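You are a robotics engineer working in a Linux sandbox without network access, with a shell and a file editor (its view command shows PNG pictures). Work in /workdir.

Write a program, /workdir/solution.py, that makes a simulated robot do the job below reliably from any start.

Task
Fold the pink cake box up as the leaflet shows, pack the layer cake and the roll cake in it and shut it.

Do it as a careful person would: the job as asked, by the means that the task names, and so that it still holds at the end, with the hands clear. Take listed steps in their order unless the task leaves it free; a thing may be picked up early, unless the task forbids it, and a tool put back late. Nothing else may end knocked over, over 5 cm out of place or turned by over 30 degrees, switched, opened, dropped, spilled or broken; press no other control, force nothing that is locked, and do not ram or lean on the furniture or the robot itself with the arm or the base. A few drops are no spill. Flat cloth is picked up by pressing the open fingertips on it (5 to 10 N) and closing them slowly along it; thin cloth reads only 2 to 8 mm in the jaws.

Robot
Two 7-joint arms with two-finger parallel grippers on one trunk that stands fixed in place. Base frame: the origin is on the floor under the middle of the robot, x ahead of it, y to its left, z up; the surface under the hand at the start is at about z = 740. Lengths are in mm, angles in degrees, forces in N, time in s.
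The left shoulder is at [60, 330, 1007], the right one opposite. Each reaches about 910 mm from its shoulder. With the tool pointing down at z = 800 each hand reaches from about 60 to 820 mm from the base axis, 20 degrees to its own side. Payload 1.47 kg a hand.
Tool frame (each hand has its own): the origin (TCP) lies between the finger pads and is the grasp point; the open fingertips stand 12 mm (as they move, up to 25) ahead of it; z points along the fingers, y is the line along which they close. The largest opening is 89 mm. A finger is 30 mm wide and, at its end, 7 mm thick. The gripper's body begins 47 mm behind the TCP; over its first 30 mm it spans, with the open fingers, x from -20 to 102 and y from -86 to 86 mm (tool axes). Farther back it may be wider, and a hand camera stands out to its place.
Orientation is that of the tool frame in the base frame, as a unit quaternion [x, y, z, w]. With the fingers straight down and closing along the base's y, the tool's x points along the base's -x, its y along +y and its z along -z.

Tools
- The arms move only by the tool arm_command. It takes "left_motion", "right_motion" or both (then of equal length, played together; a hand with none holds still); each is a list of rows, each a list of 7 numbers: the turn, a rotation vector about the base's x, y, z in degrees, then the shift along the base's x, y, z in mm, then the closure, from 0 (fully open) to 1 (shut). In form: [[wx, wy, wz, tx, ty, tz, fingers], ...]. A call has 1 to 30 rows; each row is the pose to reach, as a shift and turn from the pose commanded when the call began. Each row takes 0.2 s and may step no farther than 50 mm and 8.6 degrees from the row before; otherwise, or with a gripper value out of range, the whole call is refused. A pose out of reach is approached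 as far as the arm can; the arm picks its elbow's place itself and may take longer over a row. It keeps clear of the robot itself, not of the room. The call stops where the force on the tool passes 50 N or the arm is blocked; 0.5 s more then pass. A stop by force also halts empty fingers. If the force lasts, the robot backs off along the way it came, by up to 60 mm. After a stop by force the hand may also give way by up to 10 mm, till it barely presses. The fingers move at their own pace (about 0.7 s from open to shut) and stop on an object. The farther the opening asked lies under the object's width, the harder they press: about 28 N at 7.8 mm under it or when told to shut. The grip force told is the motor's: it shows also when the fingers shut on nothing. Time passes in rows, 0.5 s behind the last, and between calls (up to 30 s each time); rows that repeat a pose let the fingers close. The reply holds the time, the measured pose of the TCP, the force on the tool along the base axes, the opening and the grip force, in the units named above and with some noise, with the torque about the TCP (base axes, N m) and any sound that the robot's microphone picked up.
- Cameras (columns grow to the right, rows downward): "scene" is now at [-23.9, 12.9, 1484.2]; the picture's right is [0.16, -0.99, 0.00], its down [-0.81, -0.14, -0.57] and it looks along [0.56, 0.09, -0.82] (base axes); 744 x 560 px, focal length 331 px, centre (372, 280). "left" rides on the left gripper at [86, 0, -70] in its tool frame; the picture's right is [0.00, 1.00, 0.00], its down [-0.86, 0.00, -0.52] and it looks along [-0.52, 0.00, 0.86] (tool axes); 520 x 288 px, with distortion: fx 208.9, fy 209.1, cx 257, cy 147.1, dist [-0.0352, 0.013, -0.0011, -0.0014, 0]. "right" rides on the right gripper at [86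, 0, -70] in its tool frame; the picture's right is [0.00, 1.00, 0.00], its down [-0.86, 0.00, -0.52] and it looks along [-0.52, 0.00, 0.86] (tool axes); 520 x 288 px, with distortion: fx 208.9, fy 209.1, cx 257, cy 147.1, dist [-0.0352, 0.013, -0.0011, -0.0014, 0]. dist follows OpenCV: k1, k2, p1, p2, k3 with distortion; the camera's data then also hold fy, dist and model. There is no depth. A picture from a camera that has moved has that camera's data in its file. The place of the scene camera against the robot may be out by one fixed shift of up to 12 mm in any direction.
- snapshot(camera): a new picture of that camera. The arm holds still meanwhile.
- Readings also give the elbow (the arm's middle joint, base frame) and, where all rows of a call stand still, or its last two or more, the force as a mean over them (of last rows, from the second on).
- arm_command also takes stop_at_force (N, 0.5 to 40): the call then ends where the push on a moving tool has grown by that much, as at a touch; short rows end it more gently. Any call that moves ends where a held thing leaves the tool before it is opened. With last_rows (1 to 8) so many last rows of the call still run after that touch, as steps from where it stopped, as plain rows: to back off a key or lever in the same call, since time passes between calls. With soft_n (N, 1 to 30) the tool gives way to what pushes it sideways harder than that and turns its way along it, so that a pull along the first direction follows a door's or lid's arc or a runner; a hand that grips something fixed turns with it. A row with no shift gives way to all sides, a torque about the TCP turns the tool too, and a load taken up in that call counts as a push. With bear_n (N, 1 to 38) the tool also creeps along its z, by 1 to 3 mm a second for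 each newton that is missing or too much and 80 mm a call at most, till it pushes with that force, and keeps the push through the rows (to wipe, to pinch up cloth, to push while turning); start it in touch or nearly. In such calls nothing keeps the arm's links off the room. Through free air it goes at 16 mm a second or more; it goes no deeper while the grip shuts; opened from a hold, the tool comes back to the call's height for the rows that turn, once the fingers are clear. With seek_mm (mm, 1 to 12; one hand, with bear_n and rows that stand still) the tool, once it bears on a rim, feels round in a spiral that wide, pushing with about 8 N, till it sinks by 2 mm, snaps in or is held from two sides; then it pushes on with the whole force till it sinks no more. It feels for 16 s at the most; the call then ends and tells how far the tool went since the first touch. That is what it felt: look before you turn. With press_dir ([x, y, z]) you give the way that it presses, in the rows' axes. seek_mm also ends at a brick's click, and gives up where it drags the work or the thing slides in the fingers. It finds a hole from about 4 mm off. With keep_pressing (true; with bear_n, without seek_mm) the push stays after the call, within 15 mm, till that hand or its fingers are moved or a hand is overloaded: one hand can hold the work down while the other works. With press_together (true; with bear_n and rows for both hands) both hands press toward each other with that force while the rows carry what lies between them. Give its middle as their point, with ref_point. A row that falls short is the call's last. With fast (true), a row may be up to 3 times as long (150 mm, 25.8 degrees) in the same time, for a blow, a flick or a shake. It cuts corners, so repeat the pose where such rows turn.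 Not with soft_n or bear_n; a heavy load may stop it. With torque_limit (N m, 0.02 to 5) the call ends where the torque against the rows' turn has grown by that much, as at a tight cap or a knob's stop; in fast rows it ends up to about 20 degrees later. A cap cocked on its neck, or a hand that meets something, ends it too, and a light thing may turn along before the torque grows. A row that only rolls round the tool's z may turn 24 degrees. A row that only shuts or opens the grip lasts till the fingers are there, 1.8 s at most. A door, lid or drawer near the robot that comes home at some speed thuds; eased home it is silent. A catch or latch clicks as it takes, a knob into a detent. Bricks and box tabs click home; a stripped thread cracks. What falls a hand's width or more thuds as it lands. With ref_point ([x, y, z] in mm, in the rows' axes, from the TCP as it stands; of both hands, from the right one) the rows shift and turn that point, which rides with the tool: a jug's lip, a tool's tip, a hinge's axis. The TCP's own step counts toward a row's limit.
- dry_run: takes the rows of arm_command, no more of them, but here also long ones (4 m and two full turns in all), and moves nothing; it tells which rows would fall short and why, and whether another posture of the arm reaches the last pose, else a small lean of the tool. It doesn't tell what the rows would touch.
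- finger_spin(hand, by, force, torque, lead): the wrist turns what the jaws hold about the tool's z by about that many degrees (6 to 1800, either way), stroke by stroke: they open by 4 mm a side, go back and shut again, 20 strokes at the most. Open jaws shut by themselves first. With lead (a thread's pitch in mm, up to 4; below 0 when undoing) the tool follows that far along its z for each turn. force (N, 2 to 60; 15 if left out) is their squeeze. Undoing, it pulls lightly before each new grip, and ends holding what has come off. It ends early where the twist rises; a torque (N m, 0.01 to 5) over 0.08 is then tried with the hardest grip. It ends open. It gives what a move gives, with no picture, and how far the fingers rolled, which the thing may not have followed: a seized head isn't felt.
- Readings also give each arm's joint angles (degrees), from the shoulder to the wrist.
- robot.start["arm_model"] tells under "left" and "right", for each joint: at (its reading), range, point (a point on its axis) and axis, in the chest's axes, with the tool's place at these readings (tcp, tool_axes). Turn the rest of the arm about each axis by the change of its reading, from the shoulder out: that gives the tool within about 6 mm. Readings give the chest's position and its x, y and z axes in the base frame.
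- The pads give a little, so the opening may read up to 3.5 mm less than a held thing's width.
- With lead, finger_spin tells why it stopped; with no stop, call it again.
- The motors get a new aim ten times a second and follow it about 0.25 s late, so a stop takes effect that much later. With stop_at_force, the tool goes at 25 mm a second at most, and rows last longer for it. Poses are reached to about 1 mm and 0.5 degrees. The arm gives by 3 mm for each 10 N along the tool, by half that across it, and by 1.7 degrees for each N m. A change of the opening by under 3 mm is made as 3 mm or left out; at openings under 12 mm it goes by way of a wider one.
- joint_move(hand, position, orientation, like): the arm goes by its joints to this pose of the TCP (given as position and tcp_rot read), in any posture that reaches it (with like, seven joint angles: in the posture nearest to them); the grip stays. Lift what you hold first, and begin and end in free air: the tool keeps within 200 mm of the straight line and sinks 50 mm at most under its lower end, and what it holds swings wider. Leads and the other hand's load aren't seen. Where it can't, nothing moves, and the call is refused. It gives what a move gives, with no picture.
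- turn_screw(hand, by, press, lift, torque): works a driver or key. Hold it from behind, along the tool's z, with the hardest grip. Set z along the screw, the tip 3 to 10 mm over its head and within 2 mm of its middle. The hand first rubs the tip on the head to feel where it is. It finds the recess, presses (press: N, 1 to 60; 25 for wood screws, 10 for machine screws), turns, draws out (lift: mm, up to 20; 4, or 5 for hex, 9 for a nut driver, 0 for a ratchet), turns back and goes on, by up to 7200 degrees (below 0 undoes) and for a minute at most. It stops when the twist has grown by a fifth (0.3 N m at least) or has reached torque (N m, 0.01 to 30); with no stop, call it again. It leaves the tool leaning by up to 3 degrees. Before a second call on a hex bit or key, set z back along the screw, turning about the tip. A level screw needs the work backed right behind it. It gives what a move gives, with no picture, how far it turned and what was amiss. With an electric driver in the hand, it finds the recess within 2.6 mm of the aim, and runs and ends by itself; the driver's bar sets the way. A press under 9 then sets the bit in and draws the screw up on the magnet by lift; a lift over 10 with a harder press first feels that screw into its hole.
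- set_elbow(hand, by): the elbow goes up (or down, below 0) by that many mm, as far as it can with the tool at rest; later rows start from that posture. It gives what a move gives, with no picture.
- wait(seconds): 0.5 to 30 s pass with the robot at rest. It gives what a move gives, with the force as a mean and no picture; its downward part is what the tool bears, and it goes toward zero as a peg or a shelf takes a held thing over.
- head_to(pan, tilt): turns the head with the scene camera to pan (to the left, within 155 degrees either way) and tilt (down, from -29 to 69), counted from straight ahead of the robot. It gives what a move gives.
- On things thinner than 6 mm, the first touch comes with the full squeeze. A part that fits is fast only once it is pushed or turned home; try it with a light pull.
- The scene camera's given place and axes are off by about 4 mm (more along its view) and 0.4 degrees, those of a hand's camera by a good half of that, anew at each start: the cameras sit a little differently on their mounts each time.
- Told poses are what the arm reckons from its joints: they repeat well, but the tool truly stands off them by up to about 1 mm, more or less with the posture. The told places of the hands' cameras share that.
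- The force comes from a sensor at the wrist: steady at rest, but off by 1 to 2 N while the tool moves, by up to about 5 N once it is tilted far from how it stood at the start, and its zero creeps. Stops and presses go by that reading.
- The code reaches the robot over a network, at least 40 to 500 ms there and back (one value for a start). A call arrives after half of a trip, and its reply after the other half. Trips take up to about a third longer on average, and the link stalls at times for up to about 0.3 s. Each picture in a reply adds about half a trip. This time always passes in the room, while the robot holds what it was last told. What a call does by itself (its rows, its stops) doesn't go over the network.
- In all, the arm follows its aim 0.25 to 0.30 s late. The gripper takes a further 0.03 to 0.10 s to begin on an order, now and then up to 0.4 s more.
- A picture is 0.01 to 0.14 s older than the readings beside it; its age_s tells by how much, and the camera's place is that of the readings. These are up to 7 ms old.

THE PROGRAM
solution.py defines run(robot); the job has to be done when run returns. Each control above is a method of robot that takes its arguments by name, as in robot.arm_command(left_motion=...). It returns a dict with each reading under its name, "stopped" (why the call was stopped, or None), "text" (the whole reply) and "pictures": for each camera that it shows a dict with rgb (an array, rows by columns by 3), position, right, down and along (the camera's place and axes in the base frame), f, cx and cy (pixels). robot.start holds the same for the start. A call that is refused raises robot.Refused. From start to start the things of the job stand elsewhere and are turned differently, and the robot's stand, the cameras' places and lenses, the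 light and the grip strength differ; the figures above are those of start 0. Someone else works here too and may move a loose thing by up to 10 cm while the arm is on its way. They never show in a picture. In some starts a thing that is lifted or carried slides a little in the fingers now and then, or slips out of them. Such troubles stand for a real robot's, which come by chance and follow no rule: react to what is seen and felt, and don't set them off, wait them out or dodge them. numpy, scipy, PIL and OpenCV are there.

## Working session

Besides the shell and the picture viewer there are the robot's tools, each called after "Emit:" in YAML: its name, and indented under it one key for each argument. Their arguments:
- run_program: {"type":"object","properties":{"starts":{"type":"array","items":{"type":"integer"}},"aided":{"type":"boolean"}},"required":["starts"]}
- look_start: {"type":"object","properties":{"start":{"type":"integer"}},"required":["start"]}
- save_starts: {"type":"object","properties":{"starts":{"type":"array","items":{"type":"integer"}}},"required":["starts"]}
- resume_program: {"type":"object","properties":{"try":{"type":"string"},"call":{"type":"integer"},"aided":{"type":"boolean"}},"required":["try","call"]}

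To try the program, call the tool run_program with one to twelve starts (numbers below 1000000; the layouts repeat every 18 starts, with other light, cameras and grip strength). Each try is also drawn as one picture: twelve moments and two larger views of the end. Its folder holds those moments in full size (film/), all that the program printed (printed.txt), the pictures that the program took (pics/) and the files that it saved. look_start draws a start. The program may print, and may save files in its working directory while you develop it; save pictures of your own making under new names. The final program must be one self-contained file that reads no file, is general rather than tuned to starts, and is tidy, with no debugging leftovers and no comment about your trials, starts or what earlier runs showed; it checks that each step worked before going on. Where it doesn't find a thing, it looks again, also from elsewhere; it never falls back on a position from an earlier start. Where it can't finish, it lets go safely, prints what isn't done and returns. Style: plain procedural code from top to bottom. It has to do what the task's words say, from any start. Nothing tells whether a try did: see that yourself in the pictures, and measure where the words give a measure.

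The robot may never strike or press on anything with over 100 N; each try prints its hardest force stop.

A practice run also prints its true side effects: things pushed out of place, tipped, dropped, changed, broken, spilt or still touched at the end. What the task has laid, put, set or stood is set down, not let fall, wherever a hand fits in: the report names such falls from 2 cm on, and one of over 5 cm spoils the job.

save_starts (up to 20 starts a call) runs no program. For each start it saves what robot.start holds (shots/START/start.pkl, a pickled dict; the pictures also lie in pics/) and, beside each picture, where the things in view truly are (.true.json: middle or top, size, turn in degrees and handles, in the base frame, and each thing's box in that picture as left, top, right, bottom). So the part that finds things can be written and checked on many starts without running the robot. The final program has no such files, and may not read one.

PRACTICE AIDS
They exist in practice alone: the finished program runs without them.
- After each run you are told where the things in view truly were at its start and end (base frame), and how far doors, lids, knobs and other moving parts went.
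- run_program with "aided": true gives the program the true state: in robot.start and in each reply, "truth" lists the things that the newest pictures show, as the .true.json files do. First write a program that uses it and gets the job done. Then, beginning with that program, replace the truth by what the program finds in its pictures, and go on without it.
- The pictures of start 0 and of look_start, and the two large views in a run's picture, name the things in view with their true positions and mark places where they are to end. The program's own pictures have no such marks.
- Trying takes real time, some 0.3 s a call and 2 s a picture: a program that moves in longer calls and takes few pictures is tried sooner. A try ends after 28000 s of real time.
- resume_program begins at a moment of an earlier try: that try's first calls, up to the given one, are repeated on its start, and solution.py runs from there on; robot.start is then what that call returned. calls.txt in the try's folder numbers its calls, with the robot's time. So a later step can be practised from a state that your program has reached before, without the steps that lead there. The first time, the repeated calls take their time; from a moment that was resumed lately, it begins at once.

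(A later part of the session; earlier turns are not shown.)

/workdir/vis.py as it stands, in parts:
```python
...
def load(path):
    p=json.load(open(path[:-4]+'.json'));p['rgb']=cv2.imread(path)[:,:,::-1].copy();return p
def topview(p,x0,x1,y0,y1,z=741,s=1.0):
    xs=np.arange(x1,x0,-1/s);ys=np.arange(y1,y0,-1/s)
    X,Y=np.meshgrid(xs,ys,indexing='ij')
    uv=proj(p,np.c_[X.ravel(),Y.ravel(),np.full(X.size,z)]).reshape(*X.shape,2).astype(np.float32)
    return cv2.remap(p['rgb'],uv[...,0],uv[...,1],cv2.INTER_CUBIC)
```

View /workdir/tmp/a.png

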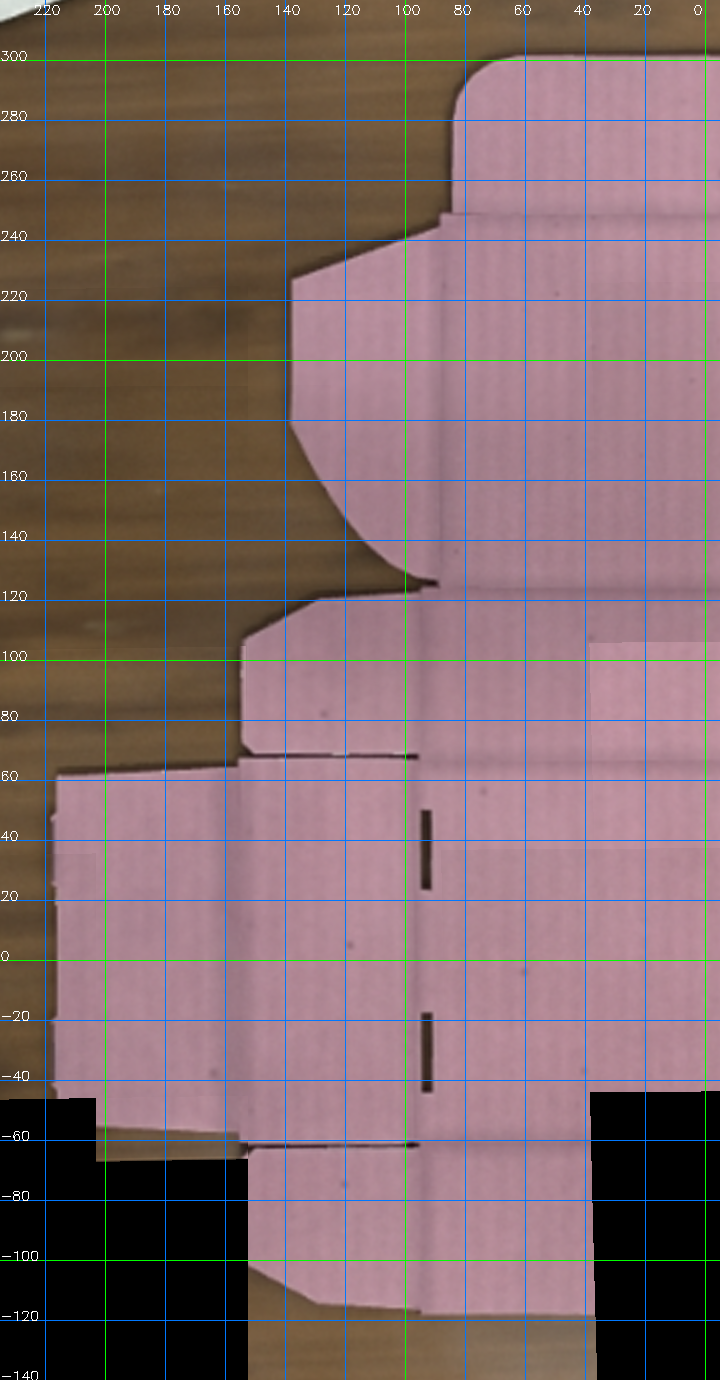

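```bash
cd /workdir; ls; cat lib0.py; cat vis.py; ls runs
```

```text
e1.py
e2.py
e3.py
e4.py
e5.py
e6.py
e7.py
e8.py
e9.py
kin.py
lib0.py
pics
runs
shots
solution.py
start0
tmp
vis.py
import numpy as np, cv2, json, pickle
from scipy.spatial.transform import Rotation as Rot, Slerp
np.set_printoptions(precision=1, suppress=True, linewidth=200)
S = {}
HANDS = ('left', 'right')
def A(*a): return np.array(a, float)
def unit(v):
    v = np.array(v, float); return v / np.linalg.norm(v)
def rot(axis, deg): return Rot.from_rotvec(unit(axis) * np.radians(deg)).as_matrix()
def frame(z, x):
    z = unit(z); x = np.array(x, float); x = unit(x - z * (x @ z))
    return np.column_stack([x, np.cross(z, x), z])
DOWN = frame([0, 0, -1], [-1, 0, 0])
def meas(h):
    r = S['r']; return np.array(r[h + '_position'], float), Rot.from_quat(r[h + '_tcp_rot']).as_matrix()
def init(robot):
    S['robot'] = robot; S['r'] = robot.start
    for h in HANDS:
        p, R = meas(h)
        w = S['r'][h + '_gripper_width']
        S[h] = [p, R, float(np.clip(1 - w / 89, 0, 1)) if 3 < w < 86 else float(w <= 3)]
def lerp(a, b, t):
    d = Rot.from_matrix(b[1] @ a[1].T).as_rotvec()
    return [a[0] + (b[0] - a[0]) * t, Rot.from_rotvec(d * t).as_matrix() @ a[1], b[2]]
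def need(a, b, mm, deg):
    return max(np.linalg.norm(b[0] - a[0]) / mm, np.degrees(Rot.from_matrix(b[1] @ a[1].T).magnitude()) / deg)
def play(paths, mm=40, deg=8, hold=0, **kw):
    """paths: {hand: [(p,R,g), ...]} equal length"""
    cur = {h: list(S[h]) for h in paths}; seq = {h: [] for h in paths}
    for k in range(max(len(v) for v in paths.values())):
        nxt = {}
        for h, v in paths.items():
            w = v[min(k, len(v) - 1)]
            nxt[h] = [cur[h][i] if w[i] is None else (np.array(w[i], float) if i < 2 else w[i]) for i in range(3)]
        n = max(1, int(np.ceil(max(need(cur[h], nxt[h], mm, deg) for h in paths) - 1e-6)))
        for h in paths:
            seq[h] += [lerp(cur[h], nxt[h], (i + 1) / n) for i in range(n)]
        cur = nxt
    for h in paths: seq[h] += [seq[h][-1]] * hold
    N = len(next(iter(seq.values())))
    for i in range(0, N, 30):
        args = {}
        for h in paths:
            p0, R0, _ = S[h]
            args[h + '_motion'] = [[*np.degrees(Rot.from_matrix(R @ R0.T).as_rotvec()).tolist(), *(p - p0).tolist(), float(g)] for p, R, g in seq[h][i:i + 30]]
        r = S['r'] = S['robot'].arm_command(**args, **kw)
        for h in paths:
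            S[h] = list(seq[h][i:i + 30][-1])
            p, R = meas(h)
            if r['stopped'] or 'bear_n' in kw or 'soft_n' in kw or np.linalg.norm(p - S[h][0]) > 12:
                S[h][0], S[h][1] = p, R
        if r['stopped']:
            ('as much as was asked' in r['stopped']) or print('   stopped:', r['stopped']); break
    return r
def go(h, p=None, R=None, g=None, **kw): return play({h: [(p, R, g)]}, **kw)
def snap(c):
    r = S['robot'].snapshot(camera=c); S['snap'] = r
    return r['pictures'][c]
def show(tag, *hs):
    r = S['r']
    for h in hs or HANDS:
        print(tag, h, np.array(r[h + '_position']), 'F', np.array(r[h + '_force']), 'w', r[h + '_gripper_width'], 'q', np.array(r[h + '_joint angles']).round().astype(int))
def truth(r=None):
    r = r or S.get('snap', S['r'])
    t = r.get('truth'); 
    if isinstance(t, dict): t = t.get('things', t)
    return {x['name'].replace('pink cake box ', ''): x for x in t}
def angles(tag=''):
    T = truth(); b = T.get('pink cake box', {})
    print(tag, 'box', b.get('centre'), b.get('yaw'), b.get('tilt'), {k: round(v['now']) for k, v in T.items() if 'now' in v})
JP = A([0,0,0],[0,0,0],[0,0,293],[52.5,0,293],[-25,0,635.5],[-25,0,635.5],[-101,0,732.5])
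LO = A(-175,-116,-175,-3,-175,-95,-175); HI = A(175,118,175,181,175,178,175)
SIDE = {'left': 1, 'right': -1}
def fk(h, q):
    s = SIDE[h]; R = np.eye(3); t = A(60, 330 * s, 1007); P = []; Ax = []
    for i in range(7):
        a = A(0, 1, 0) if i % 2 else A(0, 0, -s)
        P.append(R @ JP[i] + t); Ax.append(R @ a)
        c, n = np.cos(np.radians(q[i])), np.sin(np.radians(q[i]))
        Ri = A([c,0,n],[0,1,0],[-n,0,c]) if i % 2 else A([c,s*n,0],[-s*n,c,0],[0,0,1])
        t = R @ (JP[i] - Ri @ JP[i]) + t; R = R @ Ri
    return R @ A(-101, 0, 882.3) + t, R @ np.diag([-1., -1, 1]), np.array(P), np.array(Ax)
def ik(h, p, R, q0, pull=0.2, n=80):
    q = np.array(q0, float)
    for it in range(n):
        tp, T, P, Ax = fk(h, q)
        e = np.r_[(p - tp) / 300, Rot.from_matrix(R @ T.T).as_rotvec()]
        J = np.vstack([np.cross(Ax, tp - P).T / 300, Ax.T])
        Ji = J.T @ np.linalg.inv(J @ J.T + 1e-3 * np.eye(6))
        g = -np.radians(q) * A(0, 0, 1, 0, 0.3, 0, 0.1) * (pull if it < n - 10 else 0)
        d = Ji @ e + g - Ji @ (J @ g)
        q = np.clip(q + np.degrees(d * min(1, 0.4 / (np.abs(d).max() + 1e-9))), LO + 3, HI - 3)
    return q, np.linalg.norm(e) * 300
def posture(h, p, R):
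    s = SIDE[h]; best = None
    q1 = -s * np.degrees(np.arctan2(p[1] - R[1, 2] * -0 - 330 * s, p[0] - 60))
    for q7 in (0, 110, -110):
        q, e = ik(h, np.array(p, float), R, [q1, 10, 0, 110, 0, 60, q7])
        c = e * 100 + np.abs(q * A(0, 0, 1, 0, 0.5, 0, 0.3)).sum()
        if best is None or c < best[0]: best = (c, q, e)
    return best[1:]
def jmove(h, p, R):
    q, e = posture(h, p, R)
    if e > 2: print('  ik error', e)
    r = S['r'] = S['robot'].joint_move(hand=h, position=[float(x) for x in p], orientation=Rot.from_matrix(R).as_quat().tolist(), like=q.tolist())
    S[h][0], S[h][1] = meas(h)
    return r
def down(yaw, pitch=0, roll=0):
    """tool pointing down, its x toward yaw; pitch about own y, roll about own x"""
    return rot([0,0,1], yaw) @ frame([0,0,-1],[1,0,0]) @ rot([0,1,0], pitch) @ rot([1,0,0], roll)
def boxframe():
    b = truth()['pink cake box']; a = b['yaw'] + 90
    return A(b['centre'][0], b['centre'][1], 740), rot([0,0,1], a), a
def tipoff(g): return 12.2 + np.sqrt(55 ** 2 - (89 * (1 - g) / 2 - 9) ** 2) - 42.04
def setbox(cam='scene'):
    if cam: snap(cam)
    S['c'], S['B'], S['a'] = boxframe()
def P(tip, R, g=1):
    """way point from the fingertips' middle and tool axes in the box frame"""
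    R = S['B'] @ R
    return (S['c'] + S['B'] @ np.array(tip, float) - R[:, 2] * tipoff(g), R, g)
def tipof(h, cmd=False):
    p, R = S[h][:2] if cmd else meas(h)
    return S['B'].T @ (p + R[:, 2] * tipoff(S[h][2]) - S['c'])
def force(h): return S['B'].T @ np.array(S['r'][h + '_force'])
def mv(h, tip, R, g=1, **kw): return play({h: [P(tip, R, g)]}, **kw)
def st(tag, h): print(tag, h, tipof(h), 'F', force(h), 'w', S['r'][h + '_gripper_width'])
SH = lambda k: ''.join(w[0] for w in k.split()[:-1]).upper() + '_' + k.split()[-1] if ' ' in k else k
def ang(cam='scene', tag=''):
    snap(cam); T = truth(); b = T.get('pink cake box', {})
    print('   ', tag, b.get('centre'), b.get('yaw'), b.get('tilt'), {SH(k): round(v['now']) for k, v in T.items() if abs(v.get('now', 0)) > 0.6})
def sounds(r):
    for l in r['text'].split('\n'):
        if any(w in l for w in ('click', 'sound', 'thud', 'heard')): print('    SOUND', l)
def hold(h, u, v, R, g=1, n=25):
    mv(h, (u, v, 20), R, g, hold=1)
    mv(h, (u, v, -5), R, g, stop_at_force=3)
    play({h: [(None, None, None)]}, hold=6, bear_n=n, keep_pressing=True, press_dir=[0, 0, -1])
import pickle,cv2,numpy as np,json
def ray(p,uv):
    uv=np.atleast_2d(np.array(uv,float))
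    K=np.array([[p['f'],0,p['cx']],[0,p.get('fy',p['f']),p['cy']],[0,0,1]])
    n=cv2.undistortPoints(uv[:,None,:],K,np.array(p.get('dist',np.zeros(5)),float))[:,0]
    return n[:,:1]*np.array(p['right'])+n[:,1:]*np.array(p['down'])+np.array(p['along'])
def onz(p,uv,z):
    d=ray(p,uv);o=np.array(p['position'])
    return o+d*((z-o[2])/d[:,2:3])
def proj(p,X):
    X=np.atleast_2d(np.array(X,float))-np.array(p['position'])
    c=np.c_[X@np.array(p['right']),X@np.array(p['down']),X@np.array(p['along'])]
    x,y=c[:,0]/c[:,2],c[:,1]/c[:,2]
    k1,k2,p1,p2,k3=p.get('dist',np.zeros(5))
    r2=x*x+y*y;g=1+k1*r2+k2*r2*r2+k3*r2**3
    xd=x*g+2*p1*x*y+p2*(r2+2*x*x);yd=y*g+p1*(r2+2*y*y)+2*p2*x*y
    return np.c_[p['f']*xd+p['cx'],p.get('fy',p['f'])*yd+p['cy']]
def load(path):
    p=json.load(open(path[:-4]+'.json'));p['rgb']=cv2.imread(path)[:,:,::-1].copy();return p
def topview(p,x0,x1,y0,y1,z=741,s=1.0):
    xs=np.arange(x1,x0,-1/s);ys=np.arange(y1,y0,-1/s)
    X,Y=np.meshgrid(xs,ys,indexing='ij')
    uv=proj(p,np.c_[X.ravel(),Y.ravel(),np.full(X.size,z)]).reshape(*X.shape,2).astype(np.float32)
    return cv2.remap(p['rgb'],uv[...,0],uv[...,1],cv2.INTER_CUBIC)
002_start1
003_start1
004_start1
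005_start1
006_start1
007_start1
008_start1
009_start1
010_start1
011_start1
012_start1
013_start1
```

View /workdir/start0/pics/000_scene.png

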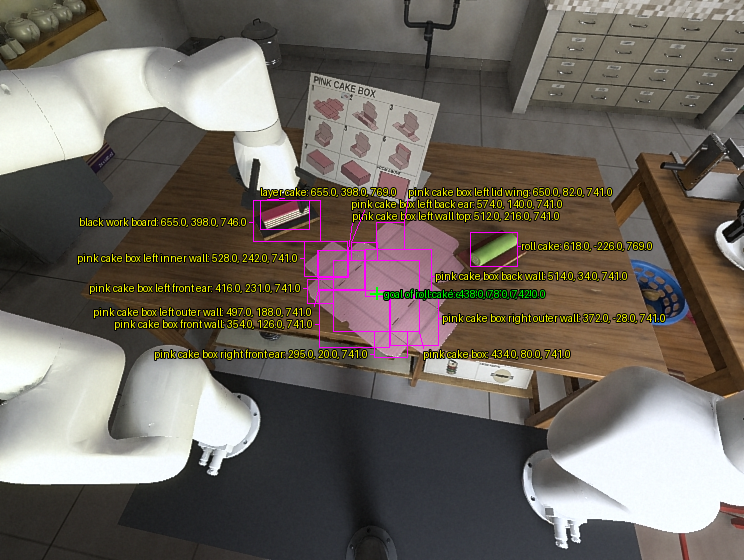

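```bash
cd /workdir; for f in e7.py e8.py e9.py; do echo "== $f"; cat $f; done; ls tmp pics | head -80; cat runs/011_start1/calls.txt | head -40
```

```text
== e7.py
def run(robot):
    init(robot)
    snap('scene'); c,B,a=boxframe()
    W=lambda u,v,z: c+B@A(u,v,z)
    def st(tag,h='left'):
        r=S['r']; print(tag,B.T@(meas(h)[0]-c),'F',B.T@np.array(r[h+'_force']))
    def ang(cam='left'): 
        snap(cam); T=truth(); print('     ',T['pink cake box']['centre'],T['pink cake box']['yaw'],T['pink cake box']['tilt'],{k:v['now'] for k,v in T.items() if abs(v.get('now',0))>0.4})
    jmove('right',W(45,0,120),down(a))
    for name,R,g,dz,du in (('closed',down(a),1,1,-30),('closed hard',down(a),1,4,30),('pitch',down(a,20),1,1,-30),('pitch',down(a,20),1,3,30),('open',down(a),0,1,-30),('open pitch',down(a,20),0,2,30),('roll',down(a,0,25),1,2,-30),('pitch40',down(a,-40),1,2,30)):
        print(name)
        go('right',W(45,0,45),R,g,hold=4)
        go('right',W(45,0,0),stop_at_force=2)
        p=S['right'][0]-A(0,0,dz); go('right',p); st('t','right')
        go('right',p+A(du,0,0),mm=5); st('drag','right'); ang('right')
        go('right',meas('right')[0]+A(0,0,20))
== e8.py
def run(robot):
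    init(robot)
    snap('scene'); c,B,a=boxframe()
    W=lambda u,v,z: c+B@A(u,v,z)
    def st(tag,h='left'):
        r=S['r']; print(tag,B.T@(meas(h)[0]-c),'F',B.T@np.array(r[h+'_force']))
    def ang(cam='left'): 
        snap(cam); T=truth(); print('     ',T['pink cake box']['centre'],T['pink cake box']['yaw'],T['pink cake box']['tilt'],{k:v['now'] for k,v in T.items() if abs(v.get('now',0))>0.4})
    z=24.3
    go('left',W(-135,30,z+12)); 
    go('left',W(-115,30,z+15),mm=10);go('left',W(-100,30,z+30),mm=10)
    for u,h in ((-85,35),(-71,35),(-60,35),(-50,35),(-40,28),(-30,20),(-22,10)):
        go('left',W(u,30,z+h),mm=10); st('push'); ang()
        go('left',W(min(u,-50),30,z+35),mm=10);go('left',W(-115,30,z+30),mm=10); print('free'); ang()
    robot.wait(seconds=30); ang('left')
    # second time to 90, held for a while
    go('left',W(-71,30,z+35),mm=10); st('push'); ang()
    robot.wait(seconds=30); S['r']=robot.wait(seconds=1); st('later')
    go('left',W(-115,30,z+30),mm=10); print('free'); ang()
== e9.py
def front(h):
    R=down(0)
    mv(h,(-143,25,12),R,hold=2)
    mv(h,(-143,25,-4),R,stop_at_force=2); z=tipof(h)[2]
    r=mv(h,(-128,25,z-0.4),R,stop_at_force=6,mm=2); st('edge',h)
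    e=tipof(h,True); L=-63.6-(e[0]+15.5); print('L',L)
    path=[]
    for t in [0,0,3,6,9,12,16,20,25,30,36,42,50,58,66,74,82,90,98,106,114,122,128,134]:
        ph=np.interp(t,[8,60],[0,30]); d=np.interp(t,[15,70],[0,14]); rad=L-np.interp(t,[0,20,60],[1.5,2.5,0])
        th=np.radians(t); R=down(0,ph)
        C=A(-63.6-rad*np.cos(th),25,z+rad*np.sin(th))
        C+= d*(R[:,2] if t<90-ph else A(np.cos(th),0,-np.sin(th)))
        path.append(P(C-15.5*R[:,0],R))
    play({h:path}); st('folded',h); ang(h)
    play({h:[P((-100,25,70),R)]}); ang(h)
def run(robot):
    init(robot); setbox()
    jmove('left',*P((200,60,110),down(0,30))[:2]); snap('left')
    mv('left',(220,100,70),down(0,30),0); snap('left')
    mv('left',(100,100,70),down(0,30),0); snap('left')
    mv('left',(-50,100,70),down(0,30),0); snap('left')
    mv('left',(30,150,70),down(0,30),0); snap('left')
    mv('left',(-143,25,80),down(0))
    jmove('right',*P((55,0,100),down(0))[:2])
    hold('right',55,15,down(0)); st('hold','right')
    front('left'); st('hold','right')
pics:

tmp:
a.png
m0.png
m1.png
m2.png
1 0.1 s snapshot
2 2.5 s joint_move
3 5.3 s joint_move
4 7.2 s arm_command
5 8.1 s arm_command
6 9.7 s arm_command
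7 10.7 s arm_command
8 10.8 s snapshot
9 12.3 s arm_command
10 13.2 s arm_command
11 14.8 s arm_command
12 15.7 s arm_command
13 15.8 s snapshot
14 17.3 s arm_command
15 18.2 s arm_command
16 19.8 s arm_command
17 20.7 s arm_command
18 20.8 s snapshot
19 22.3 s arm_command
20 23.2 s arm_command
21 24.8 s arm_command
22 26.5 s arm_command
23 26.6 s snapshot
24 28.9 s arm_command
25 30.6 s arm_command
26 33.0 s arm_command
27 33.1 s snapshot
28 35.0 s arm_command
29 38.5 s arm_command
30 39.3 s arm_command
31 41.0 s arm_command
32 41.1 s snapshot
33 42.8 s arm_command
34 42.9 s snapshot
35 44.6 s arm_command
36 44.7 s snapshot
37 46.4 s arm_command
38 46.5 s snapshot
39 48.3 s arm_command
40 48.4 s snapshot
```

```bash
cd /workdir; ls shots/1 shots/1/*; python3 -c "
import json
d=json.load(open('shots/1/pics/000_scene.true.json')) if __import__('os').path.exists('shots/1/pics/000_scene.true.json') else None
print(json.dumps(d)[:5000])
"
```

```text
shots/1/start.pkl

shots/1:
pics
start.pkl

shots/1/pics:
000_left.json
000_left.png
000_left.true.json
000_right.json
000_right.png
000_right.true.json
000_scene.json
000_scene.png
000_scene.true.json
{"time_s": 0.0, "things": [{"name": "pink cake box", "centre": [550.0, -13.0, 741.0], "size": [191.0, 127.0, 2.0], "yaw": -92.0, "tilt": 0, "foot_top_z": [740.0, 742.0], "box": [314, 226, 392, 270]}, {"name": "layer cake", "centre": [731.0, 365.0, 769.0], "size": [140.0, 42.0, 34.0], "yaw": -19.0, "tilt": 0, "foot_top_z": [752.0, 786.0], "box": [187, 176, 228, 223]}, {"name": "pink cake box inside", "top": [554.0, -13.0, 742.0], "size": [152.0, 101.0], "yaw": -92.0}, {"name": "roll cake", "centre": [679.0, -310.0, 769.0], "size": [140.0, 42.0, 35.0], "yaw": -159.0, "tilt": 0, "foot_top_z": [752.0, 787.0], "box": [437, 174, 478,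 217]}]}
```

```bash
cd /workdir; python3 -c "
import cv2,numpy as np,pickle
from vis import *
ims=[]
for s in range(18):
    p=load(f'shots/{s}/pics/000_scene.png')
    t=topview(p,150,950,-550,550,741,0.45)
    t=np.ascontiguousarray(t); cv2.putText(t,str(s),(5,25),0,0.8,(255,255,0),2)
    ims.append(t)
h,w=ims[0].shape[:2]
ims+= [np.zeros_like(ims[0])]*2
G=np.vstack([np.hstack(ims[i*4:i*4+4]) for i in range(5)])
cv2.imwrite('tmp/all.png',G[:,:,::-1]); print(G.shape)
"; ls runs/011_start1 runs/011_start1/film runs/011_start1/pics | head -100
```

```text
(1800, 1980, 3)
runs/011_start1:
calls.txt
film
film.png
pics
printed.txt
solution.py

runs/011_start1/film:
00_0s.png
01_0s.png
02_11s.png
03_16s.png
04_22s.png
05_35s.png
06_41s.png
07_52s.png
08_58s.png
09_65s.png
10_78s.png
11_78s.png

runs/011_start1/pics:
000_left.json
000_left.png
000_right.json
000_right.png
000_scene.json
000_scene.png
001_scene.json
001_scene.png
010_right.json
010_right.png
015_right.json
015_right.png
021_right.json
021_right.png
027_right.json
027_right.png
032_right.json
032_right.png
039_left.json
039_left.png
041_left.json
041_left.png
043_left.json
043_left.png
046_left.json
046_left.png
048_left.json
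048_left.png
050_left.json
050_left.png
053_left.json
053_left.png
055_left.json
055_left.png
057_left.json
057_left.png
060_left.json
060_left.png
062_left.json
062_left.png
064_left.json
064_left.png
067_left.json
067_left.png
069_left.json
069_left.png
072_scene.json
072_scene.png
```

View /workdir/tmp/all.png

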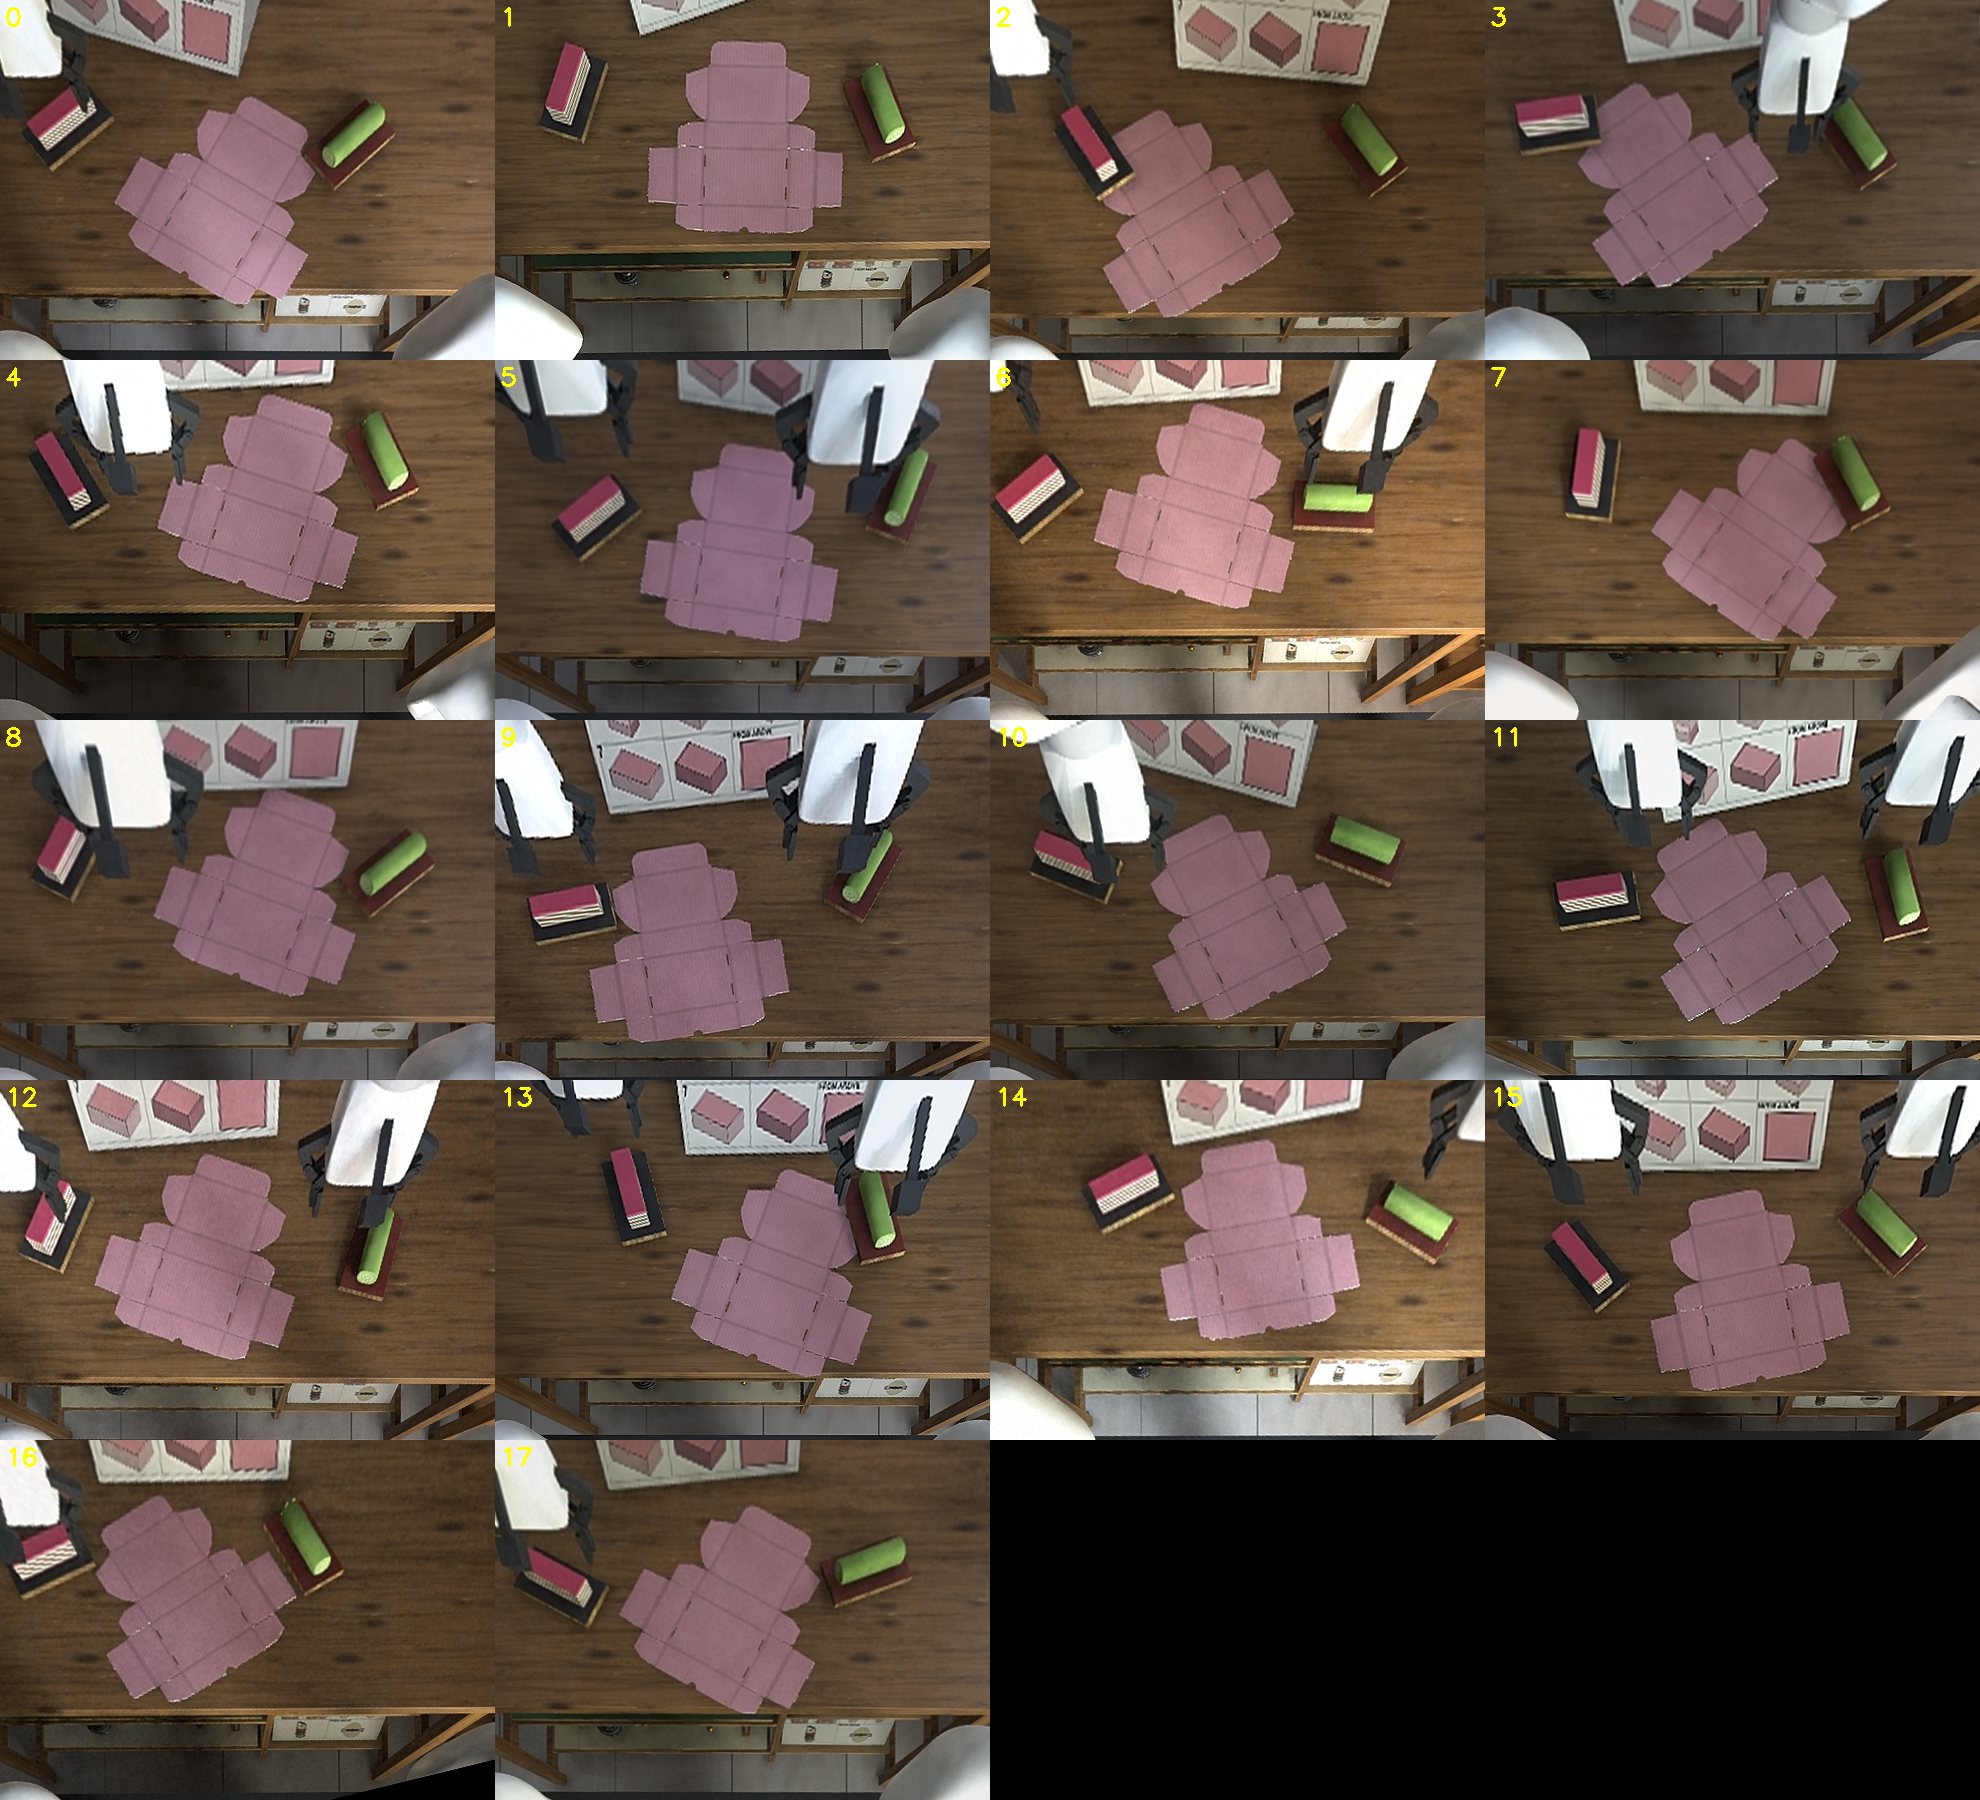

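```bash
cd /workdir; sed -n '/^def run/,$p' runs/011_start1/solution.py; cat runs/011_start1/printed.txt | head -70; cat e6.py
```

```text
def run(robot):
    init(robot)
    snap('scene'); c,B,a=boxframe()
    W=lambda u,v,z: c+B@A(u,v,z)
    def st(tag,h='left'):
        r=S['r']; print(tag,B.T@(meas(h)[0]-c),'F',B.T@np.array(r[h+'_force']))
    def ang(cam='left'): 
        snap(cam); T=truth(); print('     ',T['pink cake box']['centre'],T['pink cake box']['yaw'],T['pink cake box']['tilt'],{k:v['now'] for k,v in T.items() if abs(v.get('now',0))>0.4})
    jmove('right',W(45,0,120),down(a-90)); jmove('left',W(-200,30,140),down(a+90)); 
    for k in range(5):
        go('right',W(50,0,35),down(a-90),1,hold=3)
        go('right',W(50,0,23.5))
        go('right',W(0,0,23.5),mm=10); go('right',W(0,0,40))
        ang('right'); c,B,a=boxframe()
        if c[0]<495: break
    go('right',W(30,-20,45),down(a-90,-30))
    go('right',W(30,-20,0),stop_at_force=3)
    r=play({'right':[(None,None,None)]},hold=8,bear_n=20,keep_pressing=True,press_dir=[0,0,-1]); st('hold','right')
    ang('right'); c,B,a=boxframe()
    z=24.3
    go('left',W(-140,0,60),down(a+90),1,hold=3)
    go('left',W(-140,30,z-15),stop_at_force=5)
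    go('left',W(-129,30,z-15))
    def arc(t,rad): # finger side as a wall at the edge of the panel, tip 15 below
        return W(-63.6-7-rad*np.cos(np.radians(t)),30,z-12+58*np.sin(np.radians(t)))
    for t0,t1 in ((0,10),(10,20),(20,30),(30,45),(45,60)):
        r=play({'left':[(arc(t,57),None,1) for t in np.linspace(t0,t1,6)[1:]]}); st('arc %d'%t1)
        ang()
    go('left',W(-150,30,z+30)); print('free');ang()
    for u in (-85,-71,-60,-50):
        go('left',W(u,30,z+35),mm=10); st('push'); ang()
        go('left',W(-130,30,z+35),mm=10); print('free'); ang()
    robot.wait(seconds=10); ang('scene')
      [534.0, -11.0, 741.0] -92.0 0 {}
      [518.0, -8.0, 741.0] -92.0 0 {}
      [498.0, -6.0, 741.0] -92.0 0 {}
      [479.0, -3.0, 741.0] -92.0 0 {}
hold [ 30.9 -19.9  30.3] F [-5.3 -2.2 19.7]
      [480.0, -3.0, 741.0] -92.0 0 {}
arc 10 [-129.9   32.2   19.8] F [-5.4  2.5 -0.8]
      [484.0, -2.0, 741.0] -93.0 0 {'front wall': 10.1}
arc 20 [-127.    32.2   30.1] F [-6.2  1.8 -0.4]
      [484.0, -2.0, 741.0] -93.0 0 {'front wall': 20.7}
arc 30 [-122.6   32.1   39.1] F [-6.   2.1  0.8]
      [485.0, -2.0, 741.0] -93.0 0 {'front wall': 30.7}
arc 45 [-112.4   31.6   52.1] F [-4.4  2.2  1.7]
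      [485.0, -2.0, 741.0] -93.0 0 {'front wall': 47.0}
arc 60 [-99.4  30.5  62.4] F [-2.7  0.7  0.8]
      [485.0, -2.0, 741.0] -93.0 0 {'front wall': 63.1}
free
      [485.0, -2.0, 741.0] -93.0 0 {'front wall': 28.7}
push [-84.6  30.6  58.8] F [-0.2 -0.2  0.4]
      [485.0, -2.0, 741.0] -93.0 0 {'front wall': 28.7}
free
      [485.0, -2.0, 741.0] -93.0 0 {'front wall': 28.7}
push [-70.3  31.3  59.2] F [-0.1  0.2  0.2]
      [485.0, -2.0, 741.0] -93.0 0 {'front wall': 28.7}
free
      [485.0, -2.0, 741.0] -93.0 0 {'front wall': 28.7}
push [-59.2  31.1  58.7] F [0.1 0.1 0.2]
      [485.0, -2.0, 741.0] -93.0 0 {'front wall': 28.7}
free
      [485.0, -2.0, 741.0] -93.0 0 {'front wall': 28.6}
push [-49.   31.1  59.5] F [-0.   0.1  0.1]
      [485.0, -2.0, 741.0] -93.0 0 {'front wall': 28.6}
free
      [485.0, -2.0, 741.0] -93.0 0 {'front wall': 28.6}
      [485.0, -2.0, 741.0] -93.0 0 {'front wall': 28.6}
def run(robot):
    init(robot)
    snap('scene'); c,B,a=boxframe()
    W=lambda u,v,z: c+B@A(u,v,z)
    def st(tag,h='left'):
        r=S['r']; print(tag,B.T@(meas(h)[0]-c),'F',B.T@np.array(r[h+'_force']))
    def ang(cam='left'): 
        snap(cam); T=truth(); print('     ',T['pink cake box']['centre'],T['pink cake box']['yaw'],T['pink cake box']['tilt'],{k:v['now'] for k,v in T.items() if abs(v.get('now',0))>0.4})
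    jmove('right',W(45,0,120),down(a-90)); jmove('left',W(-200,30,140),down(a+90)); 
    for k in range(5):
        go('right',W(50,0,35),down(a-90),1,hold=3)
        go('right',W(50,0,23.5))
        go('right',W(0,0,23.5),mm=10); go('right',W(0,0,40))
        ang('right'); c,B,a=boxframe()
        if c[0]<495: break
    go('right',W(30,-20,45),down(a-90,-30))
    go('right',W(30,-20,0),stop_at_force=3)
    r=play({'right':[(None,None,None)]},hold=8,bear_n=20,keep_pressing=True,press_dir=[0,0,-1]); st('hold','right')
    ang('right'); c,B,a=boxframe()
    z=24.3
    go('left',W(-140,0,60),down(a+90),1,hold=3)
    go('left',W(-140,30,z-15),stop_at_force=5)
    go('left',W(-129,30,z-15))
    def arc(t,rad): # finger side as a wall at the edge of the panel, tip 15 below
        return W(-63.6-7-rad*np.cos(np.radians(t)),30,z-12+58*np.sin(np.radians(t)))
    for t0,t1 in ((0,10),(10,20),(20,30),(30,45),(45,60)):
        r=play({'left':[(arc(t,57),None,1) for t in np.linspace(t0,t1,6)[1:]]}); st('arc %d'%t1)
        ang()
    go('left',W(-150,30,z+30)); print('free');ang()
    for u in (-85,-71,-60,-50):
        go('left',W(u,30,z+35),mm=10); st('push'); ang()
        go('left',W(-130,30,z+35),mm=10); print('free'); ang()
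    robot.wait(seconds=10); ang('scene')
```

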